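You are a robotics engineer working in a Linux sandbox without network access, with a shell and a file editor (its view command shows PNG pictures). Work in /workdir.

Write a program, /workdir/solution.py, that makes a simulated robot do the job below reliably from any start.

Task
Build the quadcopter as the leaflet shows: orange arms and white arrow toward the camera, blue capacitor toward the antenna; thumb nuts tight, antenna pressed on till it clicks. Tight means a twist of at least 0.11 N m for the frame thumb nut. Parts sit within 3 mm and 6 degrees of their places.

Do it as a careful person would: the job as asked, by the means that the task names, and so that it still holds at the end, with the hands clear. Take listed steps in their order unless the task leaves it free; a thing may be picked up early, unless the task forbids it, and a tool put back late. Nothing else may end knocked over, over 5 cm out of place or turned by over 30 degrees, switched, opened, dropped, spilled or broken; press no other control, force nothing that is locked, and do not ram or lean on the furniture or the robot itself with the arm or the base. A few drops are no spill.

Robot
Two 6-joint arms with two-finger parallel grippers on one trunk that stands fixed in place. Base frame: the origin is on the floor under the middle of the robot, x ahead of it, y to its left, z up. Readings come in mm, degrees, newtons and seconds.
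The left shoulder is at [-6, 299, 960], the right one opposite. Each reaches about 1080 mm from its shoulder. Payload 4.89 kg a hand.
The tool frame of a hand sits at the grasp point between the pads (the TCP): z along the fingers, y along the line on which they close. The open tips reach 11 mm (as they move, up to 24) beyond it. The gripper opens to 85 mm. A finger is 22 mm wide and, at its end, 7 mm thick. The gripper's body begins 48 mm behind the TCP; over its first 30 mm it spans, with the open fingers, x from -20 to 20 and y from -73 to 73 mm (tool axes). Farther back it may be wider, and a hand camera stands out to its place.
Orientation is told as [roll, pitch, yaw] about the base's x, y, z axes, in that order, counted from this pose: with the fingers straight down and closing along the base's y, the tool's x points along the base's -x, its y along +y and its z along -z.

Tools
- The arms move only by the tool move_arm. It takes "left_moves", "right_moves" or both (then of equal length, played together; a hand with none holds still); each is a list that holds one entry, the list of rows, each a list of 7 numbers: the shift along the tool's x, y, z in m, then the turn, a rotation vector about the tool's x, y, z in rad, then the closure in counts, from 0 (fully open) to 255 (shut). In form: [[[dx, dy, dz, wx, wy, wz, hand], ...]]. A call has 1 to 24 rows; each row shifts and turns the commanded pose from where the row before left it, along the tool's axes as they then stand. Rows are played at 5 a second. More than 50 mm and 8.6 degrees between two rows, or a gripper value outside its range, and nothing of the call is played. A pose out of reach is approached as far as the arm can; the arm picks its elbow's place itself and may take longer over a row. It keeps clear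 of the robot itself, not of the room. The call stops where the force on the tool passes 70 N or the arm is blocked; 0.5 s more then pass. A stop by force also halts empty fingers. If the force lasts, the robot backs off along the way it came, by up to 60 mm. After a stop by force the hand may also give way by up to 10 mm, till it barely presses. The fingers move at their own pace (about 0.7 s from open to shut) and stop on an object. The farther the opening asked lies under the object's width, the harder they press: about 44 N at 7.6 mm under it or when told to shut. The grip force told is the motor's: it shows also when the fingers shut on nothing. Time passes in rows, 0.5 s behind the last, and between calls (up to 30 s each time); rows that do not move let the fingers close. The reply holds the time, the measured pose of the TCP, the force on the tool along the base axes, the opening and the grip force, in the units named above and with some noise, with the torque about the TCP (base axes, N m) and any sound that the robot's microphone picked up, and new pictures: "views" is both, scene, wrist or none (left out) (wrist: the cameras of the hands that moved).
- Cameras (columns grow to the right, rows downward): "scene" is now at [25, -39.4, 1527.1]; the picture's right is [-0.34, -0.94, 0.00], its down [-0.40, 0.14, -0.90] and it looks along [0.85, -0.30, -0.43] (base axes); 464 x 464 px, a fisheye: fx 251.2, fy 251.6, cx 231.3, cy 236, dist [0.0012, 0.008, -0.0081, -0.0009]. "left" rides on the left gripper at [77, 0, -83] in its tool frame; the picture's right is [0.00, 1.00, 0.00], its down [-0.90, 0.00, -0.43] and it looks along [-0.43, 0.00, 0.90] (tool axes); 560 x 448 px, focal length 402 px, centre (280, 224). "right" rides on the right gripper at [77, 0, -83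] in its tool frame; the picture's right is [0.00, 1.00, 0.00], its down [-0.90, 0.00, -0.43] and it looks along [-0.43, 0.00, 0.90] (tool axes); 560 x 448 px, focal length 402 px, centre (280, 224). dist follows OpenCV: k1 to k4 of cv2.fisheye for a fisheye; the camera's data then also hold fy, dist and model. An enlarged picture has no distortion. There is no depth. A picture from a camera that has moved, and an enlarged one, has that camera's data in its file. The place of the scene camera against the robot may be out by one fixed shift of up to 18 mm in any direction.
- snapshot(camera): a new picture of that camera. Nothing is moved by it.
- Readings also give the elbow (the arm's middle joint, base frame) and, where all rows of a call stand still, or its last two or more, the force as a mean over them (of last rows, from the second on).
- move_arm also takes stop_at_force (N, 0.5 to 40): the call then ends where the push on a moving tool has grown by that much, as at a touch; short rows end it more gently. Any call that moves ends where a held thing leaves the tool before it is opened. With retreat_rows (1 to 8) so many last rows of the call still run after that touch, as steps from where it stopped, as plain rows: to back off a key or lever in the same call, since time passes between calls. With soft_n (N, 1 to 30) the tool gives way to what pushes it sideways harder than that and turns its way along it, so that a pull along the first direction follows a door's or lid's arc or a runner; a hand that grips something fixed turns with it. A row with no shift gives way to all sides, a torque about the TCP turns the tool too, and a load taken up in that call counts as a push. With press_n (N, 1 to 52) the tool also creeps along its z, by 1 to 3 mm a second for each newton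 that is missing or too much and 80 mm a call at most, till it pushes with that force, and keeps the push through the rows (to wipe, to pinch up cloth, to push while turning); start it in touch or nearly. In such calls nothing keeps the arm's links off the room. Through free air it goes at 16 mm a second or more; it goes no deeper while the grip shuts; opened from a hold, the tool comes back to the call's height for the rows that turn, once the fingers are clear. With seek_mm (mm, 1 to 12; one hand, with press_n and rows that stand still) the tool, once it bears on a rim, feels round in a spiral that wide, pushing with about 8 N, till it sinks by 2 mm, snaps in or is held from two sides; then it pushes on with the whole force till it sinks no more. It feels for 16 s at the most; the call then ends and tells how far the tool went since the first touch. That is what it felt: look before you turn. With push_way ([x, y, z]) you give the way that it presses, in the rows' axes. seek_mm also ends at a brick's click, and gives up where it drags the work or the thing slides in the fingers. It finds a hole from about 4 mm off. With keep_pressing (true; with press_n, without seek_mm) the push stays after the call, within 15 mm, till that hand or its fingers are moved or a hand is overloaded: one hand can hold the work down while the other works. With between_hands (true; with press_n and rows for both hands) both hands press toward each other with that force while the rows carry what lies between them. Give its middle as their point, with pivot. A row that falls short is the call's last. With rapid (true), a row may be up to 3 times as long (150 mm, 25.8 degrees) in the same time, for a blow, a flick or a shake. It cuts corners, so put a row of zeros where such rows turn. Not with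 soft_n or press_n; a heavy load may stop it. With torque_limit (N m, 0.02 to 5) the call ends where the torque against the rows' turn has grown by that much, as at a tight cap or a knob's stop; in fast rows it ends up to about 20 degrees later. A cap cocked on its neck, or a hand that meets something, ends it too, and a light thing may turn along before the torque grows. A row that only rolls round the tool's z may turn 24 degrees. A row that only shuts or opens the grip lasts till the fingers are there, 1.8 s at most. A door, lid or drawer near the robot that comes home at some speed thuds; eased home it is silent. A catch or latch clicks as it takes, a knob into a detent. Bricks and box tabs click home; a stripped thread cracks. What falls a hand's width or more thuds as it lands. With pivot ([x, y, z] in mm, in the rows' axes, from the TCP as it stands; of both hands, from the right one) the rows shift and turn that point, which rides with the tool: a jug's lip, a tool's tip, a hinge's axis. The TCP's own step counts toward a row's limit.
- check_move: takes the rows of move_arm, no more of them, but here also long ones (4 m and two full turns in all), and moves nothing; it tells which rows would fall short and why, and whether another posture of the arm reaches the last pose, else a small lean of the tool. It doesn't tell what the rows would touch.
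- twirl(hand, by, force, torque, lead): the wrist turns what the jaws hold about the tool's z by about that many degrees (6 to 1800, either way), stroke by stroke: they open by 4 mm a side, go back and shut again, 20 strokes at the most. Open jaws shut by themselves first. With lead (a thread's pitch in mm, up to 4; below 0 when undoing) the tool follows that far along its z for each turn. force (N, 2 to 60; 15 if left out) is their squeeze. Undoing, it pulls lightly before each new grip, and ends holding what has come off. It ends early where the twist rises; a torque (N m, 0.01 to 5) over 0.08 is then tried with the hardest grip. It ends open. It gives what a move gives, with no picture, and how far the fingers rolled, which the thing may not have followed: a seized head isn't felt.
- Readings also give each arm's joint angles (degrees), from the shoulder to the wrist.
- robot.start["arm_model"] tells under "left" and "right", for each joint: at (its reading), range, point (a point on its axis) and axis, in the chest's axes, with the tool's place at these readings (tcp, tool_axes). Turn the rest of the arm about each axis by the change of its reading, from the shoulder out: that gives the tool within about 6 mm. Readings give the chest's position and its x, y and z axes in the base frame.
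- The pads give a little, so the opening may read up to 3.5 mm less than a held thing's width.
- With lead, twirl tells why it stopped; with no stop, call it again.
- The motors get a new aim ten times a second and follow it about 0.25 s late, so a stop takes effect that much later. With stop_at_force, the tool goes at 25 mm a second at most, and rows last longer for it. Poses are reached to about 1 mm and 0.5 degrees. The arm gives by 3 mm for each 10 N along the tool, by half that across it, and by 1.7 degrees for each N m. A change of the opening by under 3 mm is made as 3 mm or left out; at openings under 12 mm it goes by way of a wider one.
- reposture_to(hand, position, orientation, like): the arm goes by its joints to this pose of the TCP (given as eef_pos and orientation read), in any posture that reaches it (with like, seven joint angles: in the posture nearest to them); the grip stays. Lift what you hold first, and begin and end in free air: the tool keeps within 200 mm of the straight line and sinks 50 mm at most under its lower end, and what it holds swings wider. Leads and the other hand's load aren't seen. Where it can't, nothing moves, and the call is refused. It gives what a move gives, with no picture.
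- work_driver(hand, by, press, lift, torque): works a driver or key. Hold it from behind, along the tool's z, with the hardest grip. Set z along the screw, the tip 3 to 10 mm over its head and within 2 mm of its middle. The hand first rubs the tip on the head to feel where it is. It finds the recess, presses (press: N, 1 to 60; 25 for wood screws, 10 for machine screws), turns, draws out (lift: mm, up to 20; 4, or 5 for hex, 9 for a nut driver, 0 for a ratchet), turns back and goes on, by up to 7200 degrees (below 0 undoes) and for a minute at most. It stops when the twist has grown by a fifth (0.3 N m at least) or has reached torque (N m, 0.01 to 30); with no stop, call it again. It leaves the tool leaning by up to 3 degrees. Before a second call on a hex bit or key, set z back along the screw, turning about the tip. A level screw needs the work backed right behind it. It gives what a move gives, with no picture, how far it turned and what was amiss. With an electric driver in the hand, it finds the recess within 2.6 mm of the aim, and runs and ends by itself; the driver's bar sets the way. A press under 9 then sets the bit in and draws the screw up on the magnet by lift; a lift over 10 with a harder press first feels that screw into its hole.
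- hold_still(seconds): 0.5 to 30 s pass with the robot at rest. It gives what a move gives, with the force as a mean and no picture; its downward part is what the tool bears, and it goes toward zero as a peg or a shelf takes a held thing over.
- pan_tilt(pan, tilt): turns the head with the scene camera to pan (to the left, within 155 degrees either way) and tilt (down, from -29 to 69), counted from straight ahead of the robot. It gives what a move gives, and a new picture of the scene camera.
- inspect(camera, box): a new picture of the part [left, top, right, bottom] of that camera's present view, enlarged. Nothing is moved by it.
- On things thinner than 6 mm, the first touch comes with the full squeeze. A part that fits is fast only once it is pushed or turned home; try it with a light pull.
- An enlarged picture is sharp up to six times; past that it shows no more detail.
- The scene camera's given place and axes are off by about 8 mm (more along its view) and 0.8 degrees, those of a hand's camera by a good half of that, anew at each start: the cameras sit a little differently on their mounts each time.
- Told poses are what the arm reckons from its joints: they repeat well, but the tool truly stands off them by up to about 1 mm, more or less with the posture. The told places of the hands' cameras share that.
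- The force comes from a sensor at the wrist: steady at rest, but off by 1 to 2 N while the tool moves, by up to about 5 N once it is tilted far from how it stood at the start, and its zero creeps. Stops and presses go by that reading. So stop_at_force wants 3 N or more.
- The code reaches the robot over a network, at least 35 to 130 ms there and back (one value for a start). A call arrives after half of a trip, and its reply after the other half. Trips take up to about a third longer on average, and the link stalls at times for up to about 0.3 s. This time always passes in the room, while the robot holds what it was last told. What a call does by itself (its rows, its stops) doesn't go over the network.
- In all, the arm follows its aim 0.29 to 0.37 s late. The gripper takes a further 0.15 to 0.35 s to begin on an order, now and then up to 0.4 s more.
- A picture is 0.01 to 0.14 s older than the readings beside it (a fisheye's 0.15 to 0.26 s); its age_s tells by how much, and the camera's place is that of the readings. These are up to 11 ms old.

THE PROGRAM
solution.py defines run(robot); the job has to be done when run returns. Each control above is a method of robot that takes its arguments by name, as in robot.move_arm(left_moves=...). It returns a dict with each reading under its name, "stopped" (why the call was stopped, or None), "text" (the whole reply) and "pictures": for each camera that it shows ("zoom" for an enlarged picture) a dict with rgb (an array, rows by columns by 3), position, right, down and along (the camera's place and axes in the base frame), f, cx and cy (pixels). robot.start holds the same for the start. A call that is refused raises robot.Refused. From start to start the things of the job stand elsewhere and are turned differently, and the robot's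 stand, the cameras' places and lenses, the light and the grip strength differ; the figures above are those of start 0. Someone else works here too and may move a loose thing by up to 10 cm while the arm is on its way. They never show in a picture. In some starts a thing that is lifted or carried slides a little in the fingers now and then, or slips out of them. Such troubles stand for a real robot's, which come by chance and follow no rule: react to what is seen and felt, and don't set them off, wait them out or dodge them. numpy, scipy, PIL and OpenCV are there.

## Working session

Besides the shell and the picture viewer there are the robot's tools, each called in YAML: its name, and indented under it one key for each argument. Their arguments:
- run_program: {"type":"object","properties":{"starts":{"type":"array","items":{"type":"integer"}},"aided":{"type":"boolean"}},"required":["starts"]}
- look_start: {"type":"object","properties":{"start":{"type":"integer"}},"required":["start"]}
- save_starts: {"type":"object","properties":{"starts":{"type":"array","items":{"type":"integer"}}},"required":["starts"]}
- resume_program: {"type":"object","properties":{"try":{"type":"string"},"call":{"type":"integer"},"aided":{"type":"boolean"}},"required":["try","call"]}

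Start 0 reads:
time: 0.0
left_eef_pos: [560.5, -2.4, 1040.5]
left_orientation: [0.0, 0.1, 0.0]
left_force: [0.0, 0.0, 0.0]
left_wrist_torque: [0.0, 0.0, 0.0]
left_gripper_width: 85.2
left_grip_force: 0.0
left_joint angles: [28.3, 21.5, 0.0, 79.1, 100.6, 90.0, 28.3]
left_elbow: [194.0, 339.9, 1355.0]
right_eef_pos: [526.2, -463.0, 999.8]
right_orientation: [0.0, -0.1, -0.1]
right_force: [0.0, 0.0, 0.0]
right_wrist_torque: [0.0, 0.0, 0.0]
right_gripper_width: 85.2
right_grip_force: 0.1
right_joint angles: [-21.9, -2.2, 0.0, 113.6, 111.4, 90.0, -21.8]
right_elbow: [47.1, -406.9, 1384.9]
chest position: [-0.0, -0.0, 960.0]
chest axes: [[1.0, -0.0004, 0.0], [0.0004, 1.0, 0.0], [0.0, 0.0, 1.0]]
head pan, tilt: [-19.6, 25.3]
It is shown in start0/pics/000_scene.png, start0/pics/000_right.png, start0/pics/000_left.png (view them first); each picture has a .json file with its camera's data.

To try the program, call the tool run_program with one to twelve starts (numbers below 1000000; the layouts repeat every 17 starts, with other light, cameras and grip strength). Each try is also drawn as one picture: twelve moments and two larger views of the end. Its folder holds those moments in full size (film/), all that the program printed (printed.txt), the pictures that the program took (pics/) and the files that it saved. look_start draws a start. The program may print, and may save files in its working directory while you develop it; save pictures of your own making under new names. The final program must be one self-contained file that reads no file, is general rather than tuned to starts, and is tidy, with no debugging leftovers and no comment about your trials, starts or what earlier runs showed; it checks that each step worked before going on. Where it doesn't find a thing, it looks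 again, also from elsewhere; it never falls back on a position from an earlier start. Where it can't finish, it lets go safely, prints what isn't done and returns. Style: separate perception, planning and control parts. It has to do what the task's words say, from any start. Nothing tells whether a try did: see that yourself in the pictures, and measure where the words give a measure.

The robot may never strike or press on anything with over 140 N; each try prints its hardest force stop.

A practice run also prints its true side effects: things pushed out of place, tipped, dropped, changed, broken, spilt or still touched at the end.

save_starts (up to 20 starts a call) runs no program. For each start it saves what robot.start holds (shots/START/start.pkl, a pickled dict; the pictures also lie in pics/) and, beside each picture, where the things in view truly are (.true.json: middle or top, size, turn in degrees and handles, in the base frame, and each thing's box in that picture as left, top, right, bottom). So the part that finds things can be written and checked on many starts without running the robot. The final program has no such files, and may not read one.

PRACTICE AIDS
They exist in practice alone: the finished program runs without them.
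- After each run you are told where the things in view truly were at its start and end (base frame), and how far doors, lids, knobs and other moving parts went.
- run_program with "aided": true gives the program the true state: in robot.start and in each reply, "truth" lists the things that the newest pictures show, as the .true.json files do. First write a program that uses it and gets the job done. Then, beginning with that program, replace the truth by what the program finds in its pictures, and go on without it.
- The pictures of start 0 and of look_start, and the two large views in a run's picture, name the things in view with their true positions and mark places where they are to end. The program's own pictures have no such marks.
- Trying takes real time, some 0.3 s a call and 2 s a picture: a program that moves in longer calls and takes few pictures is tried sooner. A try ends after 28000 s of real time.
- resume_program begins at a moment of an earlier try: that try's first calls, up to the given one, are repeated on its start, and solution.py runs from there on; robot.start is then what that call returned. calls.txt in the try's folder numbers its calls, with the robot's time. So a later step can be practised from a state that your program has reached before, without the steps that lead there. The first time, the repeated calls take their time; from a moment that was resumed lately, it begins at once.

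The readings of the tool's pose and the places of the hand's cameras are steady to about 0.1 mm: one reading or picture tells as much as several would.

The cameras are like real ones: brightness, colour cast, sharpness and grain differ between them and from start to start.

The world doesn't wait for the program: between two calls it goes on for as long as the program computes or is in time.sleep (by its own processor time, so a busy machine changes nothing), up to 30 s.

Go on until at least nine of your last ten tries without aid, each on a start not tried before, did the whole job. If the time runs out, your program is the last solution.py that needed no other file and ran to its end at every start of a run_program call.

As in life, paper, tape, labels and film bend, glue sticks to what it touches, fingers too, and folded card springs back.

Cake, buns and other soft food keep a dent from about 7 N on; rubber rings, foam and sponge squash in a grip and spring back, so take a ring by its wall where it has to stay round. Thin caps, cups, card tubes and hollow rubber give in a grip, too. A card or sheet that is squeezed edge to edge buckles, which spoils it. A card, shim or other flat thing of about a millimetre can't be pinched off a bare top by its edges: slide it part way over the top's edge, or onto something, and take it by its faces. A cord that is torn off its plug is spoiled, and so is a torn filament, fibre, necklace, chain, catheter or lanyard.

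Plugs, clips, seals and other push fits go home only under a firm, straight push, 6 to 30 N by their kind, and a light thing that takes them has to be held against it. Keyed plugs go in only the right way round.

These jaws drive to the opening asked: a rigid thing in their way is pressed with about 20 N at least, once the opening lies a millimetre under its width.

```bash
cd /workdir && ls -laR . | head -50 && cat start0/pics/*.json; nproc; free -g; python3 -c "import numpy, scipy, cv2, PIL, sys; print(sys.version, numpy.__version__, scipy.__version__, cv2.__version__)"; pip list 2>/dev/null
```

```text
.:
total 16
drwxr-xr-x  4 agent agent 4096 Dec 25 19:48 .
drwxr-xr-x 22 root  root  4096 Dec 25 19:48 ..
drwxr-xr-x  2 agent agent 4096 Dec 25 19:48 pics
drwxr-xr-x  3 agent agent 4096 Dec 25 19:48 start0

./pics:
total 8
drwxr-xr-x 2 agent agent 4096 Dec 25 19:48 .
drwxr-xr-x 4 agent agent 4096 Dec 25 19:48 ..

./start0:
total 12
drwxr-xr-x 3 agent agent 4096 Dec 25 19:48 .
drwxr-xr-x 4 agent agent 4096 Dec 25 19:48 ..
drwxr-xr-x 2 agent agent 4096 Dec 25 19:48 pics

./start0/pics:
total 1044
drwxr-xr-x 2 agent agent   4096 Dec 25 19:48 .
drwxr-xr-x 3 agent agent   4096 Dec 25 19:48 ..
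-rw-r--r-- 1 agent agent    190 Jan  1  1970 000_left.json
-rw-r--r-- 1 agent agent 373109 Jan  1  1970 000_left.png
-rw-r--r-- 1 agent agent    192 Jan  1  1970 000_right.json
-rw-r--r-- 1 agent agent 357868 Jan  1  1970 000_right.png
-rw-r--r-- 1 agent agent    268 Jan  1  1970 000_scene.json
-rw-r--r-- 1 agent agent 311009 Jan  1  1970 000_scene.png
{"position": [484.0, -1.7, 1123.8], "right": [0.0015, 1.0, 0.0008], "down": [0.903, -0.0018, 0.4296], "along": [0.4296, 0.0001, -0.903], "f": 401.5, "cx": 280.0, "cy": 224.0, "age_s": 0.118}{"position": [449.9, -462.8, 1082.6], "right": [0.0033, 1.0, 0.0004], "down": [0.902, -0.0031, 0.4319], "along": [0.4319, -0.001, -0.902], "f": 401.5, "cx": 280.0, "cy": 224.0, "age_s": 0.119}{"position": [25.0, -39.4, 1527.1], "right": [-0.3352, -0.9422, 0.0], "down": [-0.4021, 0.143, -0.9043], "along": [0.852, -0.3031, -0.4268], "f": 251.2, "cx": 231.3, "cy": 236.0, "fy": 251.6, "dist": [0.0012, 0.008, -0.0081, -0.0009], "model": "fisheye", "age_s": 0.2}2
               total        used        free      shared  buff/cache   available
Mem:               3           0           3           0           0           3
Swap:              0           0           0
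3.13.15 (main, Aug  5 2026, 12:25:43) [GCC 15.3.0] 2.3.5 1.16.1 4.12.0
```

View /workdir/start0/pics/000_scene.png

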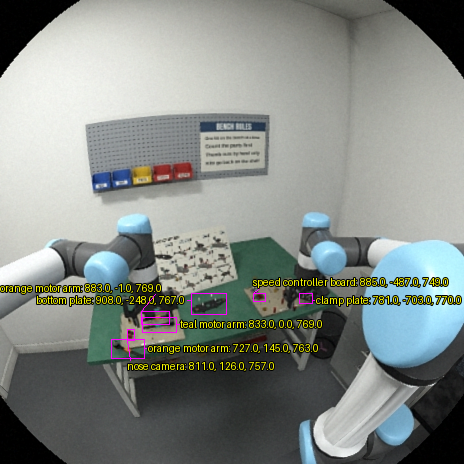

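View /workdir/start0/pics/000_right.png

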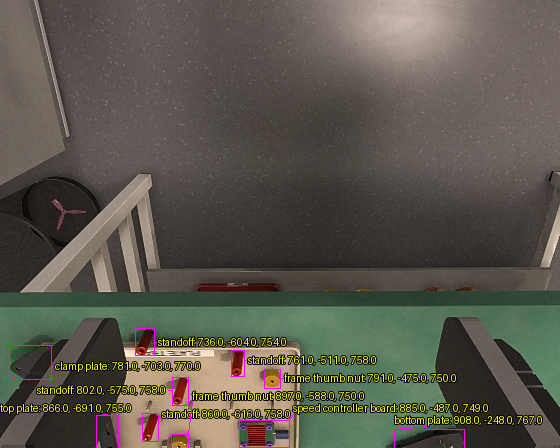

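View /workdir/start0/pics/000_left.png

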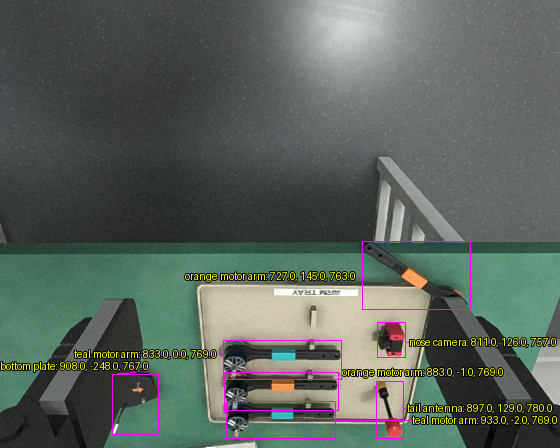

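save_starts:
  starts: [0,1,2,3,4,5,6,7,8,9,10,11,12,13,14,15,16]

```text
shots/0: start.pkl, pics/000_scene.true.json, pics/000_right.true.json, pics/000_left.true.json
shots/1: start.pkl, pics/000_scene.true.json, pics/000_right.true.json, pics/000_left.true.json
shots/2: start.pkl, pics/000_scene.true.json, pics/000_right.true.json, pics/000_left.true.json
shots/3: start.pkl, pics/000_scene.true.json, pics/000_right.true.json, pics/000_left.true.json
shots/4: start.pkl, pics/000_scene.true.json, pics/000_right.true.json, pics/000_left.true.json
shots/5: start.pkl, pics/000_scene.true.json, pics/000_right.true.json, pics/000_left.true.json
shots/6: start.pkl, pics/000_scene.true.json, pics/000_right.true.json, pics/000_left.true.json
shots/7: start.pkl, pics/000_scene.true.json, pics/000_right.true.json, pics/000_left.true.json
shots/8: start.pkl, pics/000_scene.true.json, pics/000_right.true.json, pics/000_left.true.json
shots/9: start.pkl, pics/000_scene.true.json, pics/000_right.true.json, pics/000_left.true.json
shots/10: start.pkl, pics/000_scene.true.json, pics/000_right.true.json, pics/000_left.true.json
shots/11: start.pkl, pics/000_scene.true.json, pics/000_right.true.json, pics/000_left.true.json
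shots/12: start.pkl, pics/000_scene.true.json, pics/000_right.true.json, pics/000_left.true.json
shots/13: start.pkl, pics/000_scene.true.json, pics/000_right.true.json, pics/000_left.true.json
shots/14: start.pkl, pics/000_scene.true.json, pics/000_right.true.json, pics/000_left.true.json
shots/15: start.pkl, pics/000_scene.true.json, pics/000_right.true.json, pics/000_left.true.json
shots/16: start.pkl, pics/000_scene.true.json, pics/000_right.true.json, pics/000_left.true.json
```

```bash
cd /workdir && ls -R shots/0; cat shots/0/pics/000_scene.true.json; echo; cat shots/0/pics/000_right.true.json; echo; cat shots/0/pics/000_left.true.json; echo; python3 -c "
import pickle
d=pickle.load(open('shots/0/start.pkl','rb'))
for k,v in d.items():
    if k=='pictures':
        for c,p in v.items(): print(c,{a:(b if a!='rgb' else b.shape) for a,b in p.items()})
    else: print(k,':',v)
"
```

```text
shots/0:
pics
start.pkl

shots/0/pics:
000_left.json
000_left.png
000_left.true.json
000_right.json
000_right.png
000_right.true.json
000_scene.json
000_scene.png
000_scene.true.json
{"time_s": 0.0, "things": [{"name": "bottom plate", "centre": [908.0, -248.0, 767.0], "size": [171.0, 58.0, 55.0], "yaw": 100.0, "tilt": 0, "foot_top_z": [740.0, 795.0], "box": [191, 293, 226, 314]}, {"name": "orange motor arm", "centre": [727.0, 145.0, 763.0], "size": [140.0, 28.0, 49.0], "yaw": 55.0, "tilt": 3, "foot_top_z": [735.0, 791.0], "box": [111, 339, 144, 358]}, {"name": "standoff", "centre": [761.0, -511.0, 758.0], "size": [10.0, 10.0, 28.0], "yaw": 23.0, "tilt": 0, "foot_top_z": [744.0, 772.0]}, {"name": "orange motor arm", "centre": [883.0, -1.0, 769.0], "size": [140.0, 28.0, 49.0], "yaw": -91.0, "tilt": 0, "foot_top_z": [744.0, 793.0], "box": [141, 311, 169, 324]}, {"name": "standoff",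 "centre": [860.0, -616.0, 758.0], "size": [10.0, 10.0, 28.0], "yaw": 143.0, "tilt": 0, "foot_top_z": [744.0, 772.0]}, {"name": "teal motor arm", "centre": [833.0, 0.0, 769.0], "size": [140.0, 28.0, 49.0], "yaw": -91.0, "tilt": 0, "foot_top_z": [744.0, 793.0], "box": [142, 317, 176, 332]}, {"name": "standoff", "centre": [736.0, -604.0, 754.0], "size": [10.0, 10.0, 28.0], "yaw": 167.0, "tilt": 0, "foot_top_z": [740.0, 768.0]}, {"name": "teal motor arm", "centre": [933.0, -2.0, 769.0], "size": [140.0, 28.0, 49.0], "yaw": -91.0, "tilt": 0, "foot_top_z": [744.0, 793.0]}, {"name": "standoff", "centre": [802.0, -575.0, 758.0], "size": [10.0, 10.0, 28.0], "yaw": 1.0, "tilt": 0, "foot_top_z": [744.0, 772.0]}, {"name": "clamp plate", "centre": [781.0, -703.0, 770.0], "size": [82.0, 58.0, 24.0], "yaw": -147.0, "tilt": 5, "foot_top_z": [754.0, 786.0], "box": [299, 293, 312, 303]}, {"name": "speed controller board", "centre": [885.0, -487.0, 749.0], "size": [59.0, 42.0, 10.0], "yaw": -90.0, "tilt": 0, "foot_top_z": [744.0, 754.0], "box": [253, 293, 265, 301]}, {"name": "nose camera", "centre": [811.0, 126.0, 757.0], "size": [28.0, 32.0, 27.0], "yaw": -91.0, "tilt": 0, "foot_top_z": [744.0, 771.0], "box": [127, 329, 134, 340]}, {"name": "top plate", "centre": [866.0, -691.0, 755.0], "size": [136.0, 58.0, 4.0], "yaw": -2.0, "tilt": 0, "foot_top_z": [753.0, 757.0]}, {"name": "frame thumb nut", "centre": [791.0, -475.0, 750.0], "size": [17.0, 17.0, 12.0], "yaw": -90.0, "tilt": 0, "foot_top_z": [744.0, 756.0]}, {"name": "frame thumb nut", "centre": [897.0, -588.0, 750.0], "size": [17.0, 17.0, 12.0], "yaw": 162.0, "tilt": 0, "foot_top_z": [744.0, 756.0]}, {"name": "tail antenna", "centre": [897.0, 129.0, 780.0], "size": [18.0, 18.0, 72.0], "yaw": -91.0, "tilt": 0, "foot_top_z": [744.0, 816.0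]}]}
{"time_s": 0.0, "things": [{"name": "bottom plate", "centre": [908.0, -248.0, 767.0], "size": [171.0, 58.0, 55.0], "yaw": 100.0, "tilt": 0, "foot_top_z": [740.0, 795.0], "box": [394, 429, 464, 448]}, {"name": "orange motor arm", "centre": [727.0, 145.0, 763.0], "size": [140.0, 28.0, 49.0], "yaw": 55.0, "tilt": 3, "foot_top_z": [735.0, 791.0]}, {"name": "standoff", "centre": [761.0, -511.0, 758.0], "size": [10.0, 10.0, 28.0], "yaw": 23.0, "tilt": 0, "foot_top_z": [744.0, 772.0], "box": [231, 350, 244, 376]}, {"name": "orange motor arm", "centre": [883.0, -1.0, 769.0], "size": [140.0, 28.0, 49.0], "yaw": -91.0, "tilt": 0, "foot_top_z": [744.0, 793.0]}, {"name": "standoff", "centre": [860.0, -616.0, 758.0], "size": [10.0, 10.0, 28.0], "yaw": 143.0, "tilt": 0, "foot_top_z": [744.0, 772.0], "box": [142, 413, 158, 441]}, {"name": "teal motor arm", "centre": [833.0, 0.0, 769.0], "size": [140.0, 28.0, 49.0], "yaw": -91.0, "tilt": 0, "foot_top_z": [744.0, 793.0]}, {"name": "standoff", "centre": [736.0, -604.0, 754.0], "size": [10.0, 10.0, 28.0], "yaw": 167.0, "tilt": 0, "foot_top_z": [740.0, 768.0], "box": [135, 328, 154, 355]}, {"name": "teal motor arm", "centre": [933.0, -2.0, 769.0], "size": [140.0, 28.0, 49.0], "yaw": -91.0, "tilt": 0, "foot_top_z": [744.0, 793.0]}, {"name": "standoff", "centre": [802.0, -575.0, 758.0], "size": [10.0, 10.0, 28.0], "yaw": 1.0, "tilt": 0, "foot_top_z": [744.0, 772.0], "box": [172, 377, 188, 405]}, {"name": "clamp plate", "centre": [781.0, -703.0, 770.0], "size": [82.0, 58.0, 24.0], "yaw": -147.0, "tilt": 5, "foot_top_z": [754.0, 786.0], "box": [9, 345, 51, 379]}, {"name": "speed controller board", "centre": [885.0, -487.0, 749.0], "size": [59.0, 42.0, 10.0], "yaw": -90.0, "tilt": 0, "foot_top_z": [744.0, 754.0], "box": [239, 420, 289, 447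]}, {"name": "nose camera", "centre": [811.0, 126.0, 757.0], "size": [28.0, 32.0, 27.0], "yaw": -91.0, "tilt": 0, "foot_top_z": [744.0, 771.0]}, {"name": "top plate", "centre": [866.0, -691.0, 755.0], "size": [136.0, 58.0, 4.0], "yaw": -2.0, "tilt": 0, "foot_top_z": [753.0, 757.0], "box": [96, 415, 118, 448]}, {"name": "frame thumb nut", "centre": [791.0, -475.0, 750.0], "size": [17.0, 17.0, 12.0], "yaw": -90.0, "tilt": 0, "foot_top_z": [744.0, 756.0], "box": [264, 369, 280, 388]}, {"name": "frame thumb nut", "centre": [897.0, -588.0, 750.0], "size": [17.0, 17.0, 12.0], "yaw": 162.0, "tilt": 0, "foot_top_z": [744.0, 756.0], "box": [171, 434, 188, 448]}, {"name": "tail antenna", "centre": [897.0, 129.0, 780.0], "size": [18.0, 18.0, 72.0], "yaw": -91.0, "tilt": 0, "foot_top_z": [744.0, 816.0]}]}
{"time_s": 0.0, "things": [{"name": "bottom plate", "centre": [908.0, -248.0, 767.0], "size": [171.0, 58.0, 55.0], "yaw": 100.0, "tilt": 0, "foot_top_z": [740.0, 795.0], "box": [112, 374, 158, 434]}, {"name": "orange motor arm", "centre": [727.0, 145.0, 763.0], "size": [140.0, 28.0, 49.0], "yaw": 55.0, "tilt": 3, "foot_top_z": [735.0, 791.0], "box": [362, 241, 470, 309]}, {"name": "standoff", "centre": [761.0, -511.0, 758.0], "size": [10.0, 10.0, 28.0], "yaw": 23.0, "tilt": 0, "foot_top_z": [744.0, 772.0]}, {"name": "orange motor arm", "centre": [883.0, -1.0, 769.0], "size": [140.0, 28.0, 49.0], "yaw": -91.0, "tilt": 0, "foot_top_z": [744.0, 793.0], "box": [224, 372, 338, 410]}, {"name": "standoff", "centre": [860.0, -616.0, 758.0], "size": [10.0, 10.0, 28.0], "yaw": 143.0, "tilt": 0, "foot_top_z": [744.0, 772.0]}, {"name": "teal motor arm", "centre": [833.0, 0.0, 769.0], "size": [140.0, 28.0, 49.0], "yaw": -91.0, "tilt": 0, "foot_top_z": [744.0, 793.0], "box": [223, 340, 341, 379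]}, {"name": "standoff", "centre": [736.0, -604.0, 754.0], "size": [10.0, 10.0, 28.0], "yaw": 167.0, "tilt": 0, "foot_top_z": [740.0, 768.0]}, {"name": "teal motor arm", "centre": [933.0, -2.0, 769.0], "size": [140.0, 28.0, 49.0], "yaw": -91.0, "tilt": 0, "foot_top_z": [744.0, 793.0], "box": [226, 401, 335, 438]}, {"name": "standoff", "centre": [802.0, -575.0, 758.0], "size": [10.0, 10.0, 28.0], "yaw": 1.0, "tilt": 0, "foot_top_z": [744.0, 772.0]}, {"name": "clamp plate", "centre": [781.0, -703.0, 770.0], "size": [82.0, 58.0, 24.0], "yaw": -147.0, "tilt": 5, "foot_top_z": [754.0, 786.0]}, {"name": "speed controller board", "centre": [885.0, -487.0, 749.0], "size": [59.0, 42.0, 10.0], "yaw": -90.0, "tilt": 0, "foot_top_z": [744.0, 754.0]}, {"name": "nose camera", "centre": [811.0, 126.0, 757.0], "size": [28.0, 32.0, 27.0], "yaw": -91.0, "tilt": 0, "foot_top_z": [744.0, 771.0], "box": [377, 322, 405, 357]}, {"name": "top plate", "centre": [866.0, -691.0, 755.0], "size": [136.0, 58.0, 4.0], "yaw": -2.0, "tilt": 0, "foot_top_z": [753.0, 757.0]}, {"name": "frame thumb nut", "centre": [791.0, -475.0, 750.0], "size": [17.0, 17.0, 12.0], "yaw": -90.0, "tilt": 0, "foot_top_z": [744.0, 756.0]}, {"name": "frame thumb nut", "centre": [897.0, -588.0, 750.0], "size": [17.0, 17.0, 12.0], "yaw": 162.0, "tilt": 0, "foot_top_z": [744.0, 756.0]}, {"name": "tail antenna", "centre": [897.0, 129.0, 780.0], "size": [18.0, 18.0, 72.0], "yaw": -91.0, "tilt": 0, "foot_top_z": [744.0, 816.0], "box": [376, 381, 403, 438]}]}
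stopped : None
text : time: 0.0
left_eef_pos: [560.5, -2.4, 1040.5]
left_orientation: [0.0, 0.1, 0.0]
left_force: [0.0, 0.0, 0.0]
left_wrist_torque: [0.0, 0.0, 0.0]
left_gripper_width: 85.2
left_grip_force: 0.0
left_joint angles: [28.3, 21.5, 0.0, 79.1, 100.6, 90.0, 28.3]
left_elbow: [194.0, 339.9, 1355.0]
right_eef_pos: [526.2, -463.0, 999.8]
right_orientation: [0.0, -0.1, -0.1]
right_force: [0.0, 0.0, 0.0]
right_wrist_torque: [0.0, 0.0, 0.0]
right_gripper_width: 85.2
right_grip_force: 0.1
right_joint angles: [-21.9, -2.2, 0.0, 113.6, 111.4, 90.0, -21.8]
right_elbow: [47.1, -406.9, 1384.9]
chest position: [-0.0, -0.0, 960.0]
chest axes: [[1.0, -0.0004, 0.0], [0.0004, 1.0, 0.0], [0.0, 0.0, 1.0]]
head pan, tilt: [-19.6, 25.3]
time : 0.0
left_eef_pos : [560.5, -2.4, 1040.5]
left_orientation : [0.0, 0.1, 0.0]
left_force : [0.0, 0.0, 0.0]
left_wrist_torque : [0.0, 0.0, 0.0]
left_gripper_width : 85.2
left_grip_force : 0.0
left_joint angles : [28.3, 21.5, 0.0, 79.1, 100.6, 90.0, 28.3]
left_elbow : [194.0, 339.9, 1355.0]
right_eef_pos : [526.2, -463.0, 999.8]
right_orientation : [0.0, -0.1, -0.1]
right_force : [0.0, 0.0, 0.0]
right_wrist_torque : [0.0, 0.0, 0.0]
right_gripper_width : 85.2
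right_grip_force : 0.1
right_joint angles : [-21.9, -2.2, 0.0, 113.6, 111.4, 90.0, -21.8]
right_elbow : [47.1, -406.9, 1384.9]
chest position : [-0.0, -0.0, 960.0]
chest axes : [[1.0, -0.0004, 0.0], [0.0004, 1.0, 0.0], [0.0, 0.0, 1.0]]
head pan, tilt : [-19.6, 25.3]
scene {'position': array([  25. ,  -39.4, 1527.1]), 'right': array([-0.3352, -0.9422,  0.    ]), 'down': array([-0.4021,  0.143 , -0.9043]), 'along': array([ 0.852 , -0.3031, -0.4268]), 'f': 251.2, 'cx': 231.3, 'cy': 236.0, 'fy': 251.6, 'dist': array([ 0.0012,  0.008 , -0.0081, -0.0009]), 'model': 'fisheye', 'age_s': 0.2, 'rgb': (464, 464, 3)}
right {'position': array([ 449.9, -462.8, 1082.6]), 'right': array([3.3e-03, 1.0e+00, 4.0e-04]), 'down': array([ 0.902 , -0.0031,  0.4319]), 'along': array([ 0.4319, -0.001 , -0.902 ]), 'f': 401.5, 'cx': 280.0, 'cy': 224.0, 'age_s': 0.119, 'rgb': (448, 560, 3)}
left {'position': array([ 484. ,   -1.7, 1123.8]), 'right': array([1.5e-03, 1.0e+00, 8.0e-04]), 'down': array([ 0.903 , -0.0018,  0.4296]), 'along': array([ 4.296e-01,  1.000e-04, -9.030e-01]), 'f': 401.5, 'cx': 280.0, 'cy': 224.0, 'age_s': 0.118, 'rgb': (448, 560, 3)}
arm_model : {'left': {'at': [28.32, 21.53, 0.0, 79.15, 100.61, 89.99, 28.3], 'range': [[-170.0, 170.0], [-95.0, 112.0], [0.0, 0.0], [2.0, 164.0], [-66.0, 273.0], [-170.0, 170.0], [-175.0, 175.0]], 'point': [[60.0, 420.0, 0.0], [-5.5, 298.5, 0.0], [-5.5, 298.5, 0.0], [194.0, 339.9, 395.3], [533.1, 157.1, 322.7], [472.9, 45.3, 322.7], [560.8, -2.1, 222.6]], 'axis': [[0.0, 0.0, -1.0], [0.4743, 0.8803, 0.0], [0.0, 0.0, 0.0], [0.4743, 0.8803, 0.0], [-0.4743, -0.8803, 0.0], [0.8803, -0.4743, -0.0011], [0.0011, -0.0004, 1.0]], 'slides': [False, False, False, False, False, False, False], 'tcp': [560.6, -2.0, 80.5], 'tool_axes': [[-1.0, 0.0002, 0.0011], [0.0002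, 1.0, 0.0004], [-0.0011, 0.0004, -1.0]]}, 'right': {'at': [-21.9, -2.23, 0.0, 113.61, 111.44, 89.96, -21.81], 'range': [[-170.0, 170.0], [-95.0, 112.0], [0.0, 0.0], [2.0, 164.0], [-66.0, 273.0], [-170.0, 170.0], [-175.0, 175.0]], 'point': [[60.0, -420.0, 0.0], [111.5, -292.0, 0.0], [111.5, -292.0, 0.0], [47.3, -407.3, 424.7], [386.0, -543.5, 281.8], [433.3, -425.7, 281.8], [526.2, -463.0, 181.9]], 'axis': [[0.0, 0.0, 1.0], [0.373, 0.9278, 0.0], [0.0, 0.0, 0.0], [0.373, 0.9278, 0.0], [-0.373, -0.9278, 0.0], [-0.9278, 0.373, -0.001], [0.0012, 0.0002, -1.0]], 'slides': [False, False, False, False, False, False, False], 'tcp': [526.4, -462.9, 39.8], 'tool_axes': [[-1.0, 0.0017, -0.0012], [0.0017, 1.0, 0.0002], [0.0012, 0.0002, -1.0]]}}
```

```bash
cd /workdir && cat > show_truth.py <<'E'
import json,sys,pickle
for s in sys.argv[1:]:
    th={}
    order=[]
    for c in ['scene','right','left']:
        d=json.load(open(f'shots/{s}/pics/000_{c}.true.json'))
        for t in d['things']:
            k=(t['name'],tuple(t['centre']))
            if k not in th: th[k]=t
    p=pickle.load(open(f'shots/{s}/start.pkl','rb'))
    print('== start',s,p['left_eef_pos'],p['right_eef_pos'],p['left_orientation'],p['right_orientation'],p['head pan, tilt'],p['chest position'], p['pictures']['left']['f'],p['pictures']['right']['f'])
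    for k in sorted(th):
        t=th[k]; print('  %-24s'%t['name'],t['centre'],t['size'],'yaw',t['yaw'],'tilt',t['tilt'],t['foot_top_z'],{a:b for a,b in t.items() if a not in('name','centre','size','yaw','tilt','foot_top_z','box')} or '')
E
python3 show_truth.py 0 1 2 3 4 5 6 7 8
```

```text
== start 0 [560.5, -2.4, 1040.5] [526.2, -463.0, 999.8] [0.0, 0.1, 0.0] [0.0, -0.1, -0.1] [-19.6, 25.3] [-0.0, -0.0, 960.0] 401.5 401.5
  bottom plate             [908.0, -248.0, 767.0] [171.0, 58.0, 55.0] yaw 100.0 tilt 0 [740.0, 795.0] 
  clamp plate              [781.0, -703.0, 770.0] [82.0, 58.0, 24.0] yaw -147.0 tilt 5 [754.0, 786.0] 
  frame thumb nut          [791.0, -475.0, 750.0] [17.0, 17.0, 12.0] yaw -90.0 tilt 0 [744.0, 756.0] 
  frame thumb nut          [897.0, -588.0, 750.0] [17.0, 17.0, 12.0] yaw 162.0 tilt 0 [744.0, 756.0] 
  nose camera              [811.0, 126.0, 757.0] [28.0, 32.0, 27.0] yaw -91.0 tilt 0 [744.0, 771.0] 
  orange motor arm         [727.0, 145.0, 763.0] [140.0, 28.0, 49.0] yaw 55.0 tilt 3 [735.0, 791.0] 
  orange motor arm         [883.0, -1.0, 769.0] [140.0, 28.0, 49.0] yaw -91.0 tilt 0 [744.0, 793.0] 
  speed controller board   [885.0, -487.0, 749.0] [59.0, 42.0, 10.0] yaw -90.0 tilt 0 [744.0, 754.0] 
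  standoff                 [736.0, -604.0, 754.0] [10.0, 10.0, 28.0] yaw 167.0 tilt 0 [740.0, 768.0] 
  standoff                 [761.0, -511.0, 758.0] [10.0, 10.0, 28.0] yaw 23.0 tilt 0 [744.0, 772.0] 
  standoff                 [802.0, -575.0, 758.0] [10.0, 10.0, 28.0] yaw 1.0 tilt 0 [744.0, 772.0] 
  standoff                 [860.0, -616.0, 758.0] [10.0, 10.0, 28.0] yaw 143.0 tilt 0 [744.0, 772.0] 
  tail antenna             [897.0, 129.0, 780.0] [18.0, 18.0, 72.0] yaw -91.0 tilt 0 [744.0, 816.0] 
  teal motor arm           [833.0, 0.0, 769.0] [140.0, 28.0, 49.0] yaw -91.0 tilt 0 [744.0, 793.0] 
  teal motor arm           [933.0, -2.0, 769.0] [140.0, 28.0, 49.0] yaw -91.0 tilt 0 [744.0, 793.0] 
  top plate                [866.0, -691.0, 755.0] [136.0, 58.0, 4.0] yaw -2.0 tilt 0 [753.0, 757.0] 
== start 1 [442.6, 457.0, 1008.8] [460.4, -524.2, 1085.8] [0.0, 0.0, 0.0] [0.0, 0.0, 0.0] [-33.5, 48.0] [-0.0, -0.1, 960.0] 401.5 401.5
  bottom plate             [928.0, -282.0, 767.0] [171.0, 58.0, 55.0] yaw 169.0 tilt 0 [740.0, 795.0] 
  clamp plate              [913.0, -709.0, 767.0] [82.0, 58.0, 24.0] yaw -141.0 tilt 1 [754.0, 780.0] 
  flight controller board  [993.0, -493.0, 748.0] [39.0, 39.0, 8.0] yaw -90.0 tilt 0 [744.0, 752.0] 
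  frame thumb nut          [841.0, -475.0, 750.0] [17.0, 17.0, 12.0] yaw -90.0 tilt 0 [744.0, 756.0] 
  frame thumb nut          [898.0, -559.0, 750.0] [17.0, 17.0, 12.0] yaw -61.0 tilt 0 [744.0, 756.0] 
  nose camera              [834.0, 94.0, 757.0] [28.0, 32.0, 27.0] yaw 144.0 tilt 0 [744.0, 771.0] 
  orange motor arm         [841.0, -11.0, 769.0] [140.0, 28.0, 49.0] yaw -87.0 tilt 0 [744.0, 793.0] 
  orange motor arm         [941.0, -6.0, 769.0] [140.0, 28.0, 49.0] yaw -87.0 tilt 0 [744.0, 793.0] 
  speed controller board   [935.0, -486.0, 749.0] [59.0, 42.0, 10.0] yaw -90.0 tilt 0 [744.0, 754.0] 
  standoff                 [784.0, -707.0, 754.0] [10.0, 10.0, 28.0] yaw -131.0 tilt 0 [740.0, 768.0] 
  standoff                 [817.0, -439.0, 754.0] [10.0, 10.0, 28.0] yaw -145.0 tilt 0 [740.0, 768.0] 
  standoff                 [826.0, -677.0, 758.0] [10.0, 10.0, 28.0] yaw -34.0 tilt 0 [744.0, 772.0] 
  standoff                 [963.0, -585.0, 758.0] [10.0, 10.0, 28.0] yaw -26.0 tilt 0 [744.0, 772.0] 
  teal motor arm           [891.0, -8.0, 769.0] [140.0, 28.0, 49.0] yaw -87.0 tilt 0 [744.0, 793.0] 
  teal motor arm           [991.0, -3.0, 769.0] [140.0, 28.0, 49.0] yaw -87.0 tilt 0 [744.0, 793.0] 
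  top plate                [916.0, -688.0, 755.0] [136.0, 58.0, 4.0] yaw 0.0 tilt 0 [753.0, 757.0] 
== start 2 [560.4, -12.6, 1050.2] [443.3, -404.4, 1025.2] [0.0, 0.0, 0.0] [0.0, 0.0, 0.0] [-14.5, 40.8] [0.1, -0.1, 959.9] 401.5 401.5
  arm tray                 [811.0, 85.0, 747.0] [270.0, 224.0, 15.0] yaw -90.0 tilt 0 [740.0, 755.0] 
  bottom plate             [849.0, -203.0, 767.0] [171.0, 58.0, 55.0] yaw 154.0 tilt 0 [740.0, 795.0] 
  clamp plate              [906.0, -504.0, 763.0] [82.0, 58.0, 24.0] yaw 156.0 tilt 4 [748.0, 779.0] 
  flight controller board  [893.0, -443.0, 748.0] [39.0, 39.0, 8.0] yaw -90.0 tilt 0 [744.0, 752.0] 
  frame thumb nut          [723.0, -411.0, 750.0] [17.0, 17.0, 12.0] yaw 87.0 tilt 0 [744.0, 756.0] 
  frame thumb nut          [729.0, -500.0, 750.0] [17.0, 17.0, 12.0] yaw -176.0 tilt 0 [744.0, 756.0] 
  nose camera              [725.0, 170.0, 757.0] [28.0, 32.0, 27.0] yaw -91.0 tilt 0 [744.0, 771.0] 
  orange motor arm         [706.0, 13.0, 764.0] [140.0, 28.0, 49.0] yaw -116.0 tilt 1 [739.0, 790.0] 
  orange motor arm         [843.0, 47.0, 769.0] [140.0, 28.0, 49.0] yaw -90.0 tilt 0 [744.0, 793.0] 
  speed controller board   [835.0, -436.0, 749.0] [59.0, 42.0, 10.0] yaw -90.0 tilt 0 [744.0, 754.0] 
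  standoff                 [735.0, -466.0, 758.0] [10.0, 10.0, 28.0] yaw 10.0 tilt 0 [744.0, 772.0] 
  standoff                 [823.0, -541.0, 758.0] [10.0, 10.0, 28.0] yaw -134.0 tilt 0 [744.0, 772.0] 
  teal motor arm           [793.0, 47.0, 769.0] [140.0, 28.0, 49.0] yaw -90.0 tilt 0 [744.0, 793.0] 
  teal motor arm           [893.0, 47.0, 769.0] [140.0, 28.0, 49.0] yaw -90.0 tilt 0 [744.0, 793.0] 
  top plate                [816.0, -638.0, 755.0] [136.0, 58.0, 4.0] yaw 0.0 tilt 0 [753.0, 757.0] 
== start 3 [560.6, 6.2, 1079.1] [519.2, -378.6, 1090.6] [0.0, 0.0, 0.0] [-0.2, 0.0, 0.0] [9.7, 53.4] [-0.3, -0.1, 960.1] 401.5 401.5
  bottom plate             [849.0, -214.0, 767.0] [171.0, 58.0, 55.0] yaw 77.0 tilt 0 [740.0, 795.0] 
  clamp plate              [824.0, -437.0, 764.0] [82.0, 58.0, 24.0] yaw -90.0 tilt 11 [743.0, 784.0] 
  flight controller board  [893.0, -393.0, 748.0] [39.0, 39.0, 8.0] yaw -90.0 tilt 0 [744.0, 752.0] 
  frame thumb nut          [741.0, -375.0, 750.0] [17.0, 17.0, 12.0] yaw -90.0 tilt 0 [744.0, 756.0] 
  frame thumb nut          [780.0, -437.0, 750.0] [17.0, 17.0, 12.0] yaw -110.0 tilt 0 [744.0, 756.0] 
  nose camera              [746.0, 195.0, 757.0] [28.0, 32.0, 27.0] yaw -27.0 tilt 0 [744.0, 771.0] 
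  orange motor arm         [728.0, 80.0, 767.0] [140.0, 28.0, 49.0] yaw -70.0 tilt 2 [739.0, 794.0] 
  orange motor arm         [849.0, 93.0, 769.0] [140.0, 28.0, 49.0] yaw -93.0 tilt 0 [744.0, 793.0] 
  speed controller board   [835.0, -387.0, 749.0] [59.0, 42.0, 10.0] yaw -90.0 tilt 0 [744.0, 754.0] 
  standoff                 [690.0, -354.0, 754.0] [10.0, 10.0, 28.0] yaw 36.0 tilt 0 [740.0, 768.0] 
  standoff                 [691.0, -477.0, 754.0] [10.0, 10.0, 28.0] yaw 179.0 tilt 0 [740.0, 768.0] 
  standoff                 [946.0, -450.0, 754.0] [10.0, 10.0, 28.0] yaw -45.0 tilt 0 [740.0, 768.0] 
  standoff                 [983.0, -511.0, 754.0] [10.0, 10.0, 28.0] yaw 40.0 tilt 0 [740.0, 768.0] 
  teal motor arm           [799.0, 96.0, 769.0] [140.0, 28.0, 49.0] yaw -93.0 tilt 0 [744.0, 793.0] 
  teal motor arm           [899.0, 91.0, 769.0] [140.0, 28.0, 49.0] yaw -93.0 tilt 0 [744.0, 793.0] 
  top plate                [816.0, -588.0, 755.0] [136.0, 58.0, 4.0] yaw 0.0 tilt 0 [753.0, 757.0] 
== start 4 [559.8, 29.2, 1079.0] [490.5, -599.3, 1083.6] [0.0, 0.0, 0.0] [0.0, 0.0, 0.0] [-27.4, 28.6] [0.0, -0.1, 959.8] 401.5 401.5
  bottom plate             [853.0, -244.0, 767.0] [171.0, 58.0, 55.0] yaw 109.0 tilt 0 [740.0, 795.0] 
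  clamp plate              [838.0, -718.0, 767.0] [82.0, 58.0, 24.0] yaw 43.0 tilt 0 [755.0, 779.0] 
  flight controller board  [896.0, -495.0, 748.0] [39.0, 39.0, 8.0] yaw -89.0 tilt 0 [744.0, 752.0] 
  frame thumb nut          [719.0, -474.0, 750.0] [17.0, 17.0, 12.0] yaw 112.0 tilt 0 [744.0, 756.0] 
  frame thumb nut          [745.0, -526.0, 750.0] [17.0, 17.0, 12.0] yaw -89.0 tilt 0 [744.0, 756.0] 
  nose camera              [991.0, 106.0, 753.0] [28.0, 32.0, 27.0] yaw -109.0 tilt 0 [740.0, 767.0] 
  orange motor arm         [743.0, -3.0, 769.0] [140.0, 28.0, 49.0] yaw -90.0 tilt 0 [744.0, 793.0] 
  orange motor arm         [843.0, -3.0, 769.0] [140.0, 28.0, 49.0] yaw -90.0 tilt 0 [744.0, 793.0] 
  speed controller board   [838.0, -490.0, 749.0] [59.0, 42.0, 10.0] yaw -89.0 tilt 0 [744.0, 754.0] 
  standoff                 [692.0, -534.0, 754.0] [10.0, 10.0, 28.0] yaw -69.0 tilt 0 [740.0, 768.0] 
  standoff                 [728.0, -655.0, 758.0] [10.0, 10.0, 28.0] yaw 111.0 tilt 0 [744.0, 772.0] 
  standoff                 [758.0, -485.0, 758.0] [10.0, 10.0, 28.0] yaw -61.0 tilt 0 [744.0, 772.0] 
  standoff                 [996.0, -564.0, 754.0] [10.0, 10.0, 28.0] yaw -51.0 tilt 0 [740.0, 768.0] 
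  teal motor arm           [793.0, -3.0, 769.0] [140.0, 28.0, 49.0] yaw -90.0 tilt 0 [744.0, 793.0] 
  teal motor arm           [893.0, -3.0, 769.0] [140.0, 28.0, 49.0] yaw -90.0 tilt 0 [744.0, 793.0] 
  top plate                [822.0, -691.0, 755.0] [136.0, 58.0, 4.0] yaw 1.0 tilt 0 [753.0, 757.0] 
== start 5 [468.4, -69.9, 1084.1] [442.4, -563.1, 1064.4] [0.1, 0.1, -0.1] [-0.1, -0.1, -0.1] [-12.7, 42.1] [0.0, -0.0, 960.2] 401.5 401.5
  bottom plate             [818.0, -276.0, 767.0] [171.0, 58.0, 55.0] yaw -36.0 tilt 0 [740.0, 795.0] 
  clamp plate              [895.0, -591.0, 764.0] [82.0, 58.0, 24.0] yaw -87.0 tilt 4 [750.0, 779.0] 
  flight controller board  [893.0, -493.0, 748.0] [39.0, 39.0, 8.0] yaw -90.0 tilt 0 [744.0, 752.0] 
  frame thumb nut          [689.0, -610.0, 746.0] [17.0, 17.0, 12.0] yaw 27.0 tilt 0 [740.0, 752.0] 
  frame thumb nut          [741.0, -475.0, 750.0] [17.0, 17.0, 12.0] yaw -90.0 tilt 0 [744.0, 756.0] 
  nose camera              [734.0, 112.0, 757.0] [28.0, 32.0, 27.0] yaw 26.0 tilt 0 [744.0, 771.0] 
  orange motor arm         [723.0, -49.0, 766.0] [140.0, 28.0, 49.0] yaw -55.0 tilt 3 [738.0, 794.0] 
  orange motor arm         [846.0, -7.0, 769.0] [140.0, 28.0, 49.0] yaw -86.0 tilt 0 [744.0, 793.0] 
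  speed controller board   [835.0, -487.0, 749.0] [59.0, 42.0, 10.0] yaw -90.0 tilt 0 [744.0, 754.0] 
  standoff                 [707.0, -652.0, 758.0] [10.0, 10.0, 28.0] yaw 37.0 tilt 0 [744.0, 772.0] 
  standoff                 [818.0, -600.0, 758.0] [10.0, 10.0, 28.0] yaw -125.0 tilt 0 [744.0, 772.0] 
  standoff                 [835.0, -568.0, 758.0] [10.0, 10.0, 28.0] yaw -41.0 tilt 0 [744.0, 772.0] 
  standoff                 [912.0, -439.0, 754.0] [10.0, 10.0, 28.0] yaw 101.0 tilt 0 [740.0, 768.0] 
  teal motor arm           [796.0, -10.0, 769.0] [140.0, 28.0, 49.0] yaw -86.0 tilt 0 [744.0, 793.0] 
  teal motor arm           [896.0, -3.0, 769.0] [140.0, 28.0, 49.0] yaw -86.0 tilt 0 [744.0, 793.0] 
  top plate                [816.0, -688.0, 755.0] [136.0, 58.0, 4.0] yaw 0.0 tilt 0 [753.0, 757.0] 
== start 6 [645.1, 44.7, 998.5] [436.3, -401.9, 1079.5] [0.0, 0.0, 0.0] [0.1, 0.1, 0.0] [-16.9, 43.9] [0.2, 0.1, 960.1] 401.5 401.5
  bottom plate             [806.0, -183.0, 767.0] [171.0, 58.0, 55.0] yaw 107.0 tilt 0 [740.0, 795.0] 
  clamp plate              [705.0, -604.0, 762.0] [82.0, 58.0, 24.0] yaw 140.0 tilt 0 [750.0, 774.0] 
  flight controller board  [727.0, -401.0, 748.0] [39.0, 39.0, 8.0] yaw -110.0 tilt 0 [744.0, 752.0] 
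  frame thumb nut          [865.0, -520.0, 750.0] [17.0, 17.0, 12.0] yaw 27.0 tilt 0 [744.0, 756.0] 
  frame thumb nut          [903.0, -334.0, 746.0] [17.0, 17.0, 12.0] yaw 141.0 tilt 0 [740.0, 752.0] 
  nose camera              [989.0, 229.0, 753.0] [28.0, 32.0, 27.0] yaw -28.0 tilt 0 [740.0, 767.0] 
  orange motor arm         [746.0, -5.0, 764.0] [140.0, 28.0, 49.0] yaw 84.0 tilt 6 [732.0, 795.0] 
  orange motor arm         [843.0, 97.0, 769.0] [140.0, 28.0, 49.0] yaw -90.0 tilt 0 [744.0, 793.0] 
  speed controller board   [835.0, -386.0, 749.0] [59.0, 42.0, 10.0] yaw -90.0 tilt 0 [744.0, 754.0] 
  standoff                 [673.0, -450.0, 745.0] [10.0, 10.0, 28.0] yaw -79.0 tilt 90 [740.0, 750.0] 
  standoff                 [759.0, -510.0, 758.0] [10.0, 10.0, 28.0] yaw 127.0 tilt 0 [744.0, 772.0] 
  standoff                 [795.0, -361.0, 758.0] [10.0, 10.0, 28.0] yaw 142.0 tilt 0 [744.0, 772.0] 
  standoff                 [900.0, -435.0, 758.0] [10.0, 10.0, 28.0] yaw 174.0 tilt 0 [744.0, 772.0] 
  teal motor arm           [793.0, 97.0, 769.0] [140.0, 28.0, 49.0] yaw -90.0 tilt 0 [744.0, 793.0] 
  teal motor arm           [893.0, 97.0, 769.0] [140.0, 28.0, 49.0] yaw -90.0 tilt 0 [744.0, 793.0] 
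  top plate                [816.0, -588.0, 755.0] [136.0, 58.0, 4.0] yaw 0.0 tilt 0 [753.0, 757.0] 
== start 7 [557.7, 56.3, 1043.0] [513.8, -413.6, 1006.9] [0.0, 0.0, 0.0] [0.0, 0.0, 0.0] [-23.9, 23.8] [-0.0, -0.0, 960.0] 401.5 401.5
  bottom plate             [794.0, -189.0, 767.0] [171.0, 58.0, 55.0] yaw -152.0 tilt 0 [740.0, 795.0] 
  clamp plate              [641.0, -490.0, 760.0] [82.0, 58.0, 24.0] yaw -90.0 tilt 18 [740.0, 780.0] 
  flight controller board  [843.0, -393.0, 748.0] [39.0, 39.0, 8.0] yaw -90.0 tilt 0 [744.0, 752.0] 
  frame thumb nut          [715.0, -357.0, 750.0] [17.0, 17.0, 12.0] yaw -176.0 tilt 0 [744.0, 756.0] 
  frame thumb nut          [897.0, -425.0, 746.0] [17.0, 17.0, 12.0] yaw 57.0 tilt 0 [740.0, 752.0] 
  nose camera              [726.0, 239.0, 757.0] [28.0, 32.0, 27.0] yaw -35.0 tilt 0 [744.0, 771.0] 
  orange motor arm         [714.0, 91.0, 769.0] [140.0, 28.0, 49.0] yaw -87.0 tilt 0 [744.0, 793.0] 
  orange motor arm         [814.0, 96.0, 769.0] [140.0, 28.0, 49.0] yaw -87.0 tilt 0 [744.0, 793.0] 
  speed controller board   [785.0, -386.0, 749.0] [59.0, 42.0, 10.0] yaw -90.0 tilt 0 [744.0, 754.0] 
  standoff                 [641.0, -597.0, 754.0] [10.0, 10.0, 28.0] yaw -178.0 tilt 0 [740.0, 768.0] 
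  standoff                 [736.0, -406.0, 758.0] [10.0, 10.0, 28.0] yaw -146.0 tilt 0 [744.0, 772.0] 
  standoff                 [804.0, -516.0, 758.0] [10.0, 10.0, 28.0] yaw 74.0 tilt 0 [744.0, 772.0] 
  standoff                 [881.0, -566.0, 754.0] [10.0, 10.0, 28.0] yaw 178.0 tilt 0 [740.0, 768.0] 
  teal motor arm           [764.0, 94.0, 769.0] [140.0, 28.0, 49.0] yaw -87.0 tilt 0 [744.0, 793.0] 
  teal motor arm           [864.0, 99.0, 769.0] [140.0, 28.0, 49.0] yaw -87.0 tilt 0 [744.0, 793.0] 
  top plate                [766.0, -588.0, 755.0] [136.0, 58.0, 4.0] yaw 0.0 tilt 0 [753.0, 757.0] 
== start 8 [557.4, -57.8, 1025.1] [510.7, -489.2, 989.4] [0.0, 0.0, 0.0] [0.0, 0.0, 0.0] [-5.2, 39.7] [-0.1, 0.1, 960.0] 401.5 401.5
  bottom plate             [897.0, -305.0, 767.0] [171.0, 58.0, 55.0] yaw 115.0 tilt 0 [740.0, 795.0] 
  clamp plate              [887.0, -547.0, 765.0] [82.0, 58.0, 24.0] yaw 141.0 tilt 4 [749.0, 780.0] 
  flight controller board  [893.0, -493.0, 748.0] [39.0, 39.0, 8.0] yaw -90.0 tilt 0 [744.0, 752.0] 
  frame thumb nut          [685.0, -692.0, 746.0] [17.0, 17.0, 12.0] yaw -51.0 tilt 0 [740.0, 752.0] 
  frame thumb nut          [688.0, -537.0, 746.0] [17.0, 17.0, 12.0] yaw 14.0 tilt 0 [740.0, 752.0] 
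  frame thumb nut          [700.0, -436.0, 746.0] [17.0, 17.0, 12.0] yaw -146.0 tilt 0 [740.0, 752.0] 
  frame thumb nut          [711.0, -627.0, 750.0] [17.0, 17.0, 12.0] yaw -52.0 tilt 0 [744.0, 756.0] 
  nose camera              [912.0, 131.0, 757.0] [28.0, 32.0, 27.0] yaw 86.0 tilt 0 [744.0, 771.0] 
  orange motor arm         [762.0, -11.0, 769.0] [140.0, 28.0, 49.0] yaw -86.0 tilt 0 [744.0, 793.0] 
  orange motor arm         [861.0, -4.0, 769.0] [140.0, 28.0, 49.0] yaw -86.0 tilt 0 [744.0, 793.0] 
  speed controller board   [835.0, -487.0, 749.0] [59.0, 42.0, 10.0] yaw -90.0 tilt 0 [744.0, 754.0] 
  standoff                 [737.0, -517.0, 758.0] [10.0, 10.0, 28.0] yaw -16.0 tilt 0 [744.0, 772.0] 
  standoff                 [813.0, -581.0, 758.0] [10.0, 10.0, 28.0] yaw 142.0 tilt 0 [744.0, 772.0] 
  teal motor arm           [812.0, -7.0, 769.0] [140.0, 28.0, 49.0] yaw -86.0 tilt 0 [744.0, 793.0] 
  teal motor arm           [911.0, 0.0, 769.0] [140.0, 28.0, 49.0] yaw -86.0 tilt 0 [744.0, 793.0] 
  top plate                [816.0, -688.0, 755.0] [136.0, 58.0, 4.0] yaw 0.0 tilt 0 [753.0, 757.0] 
```

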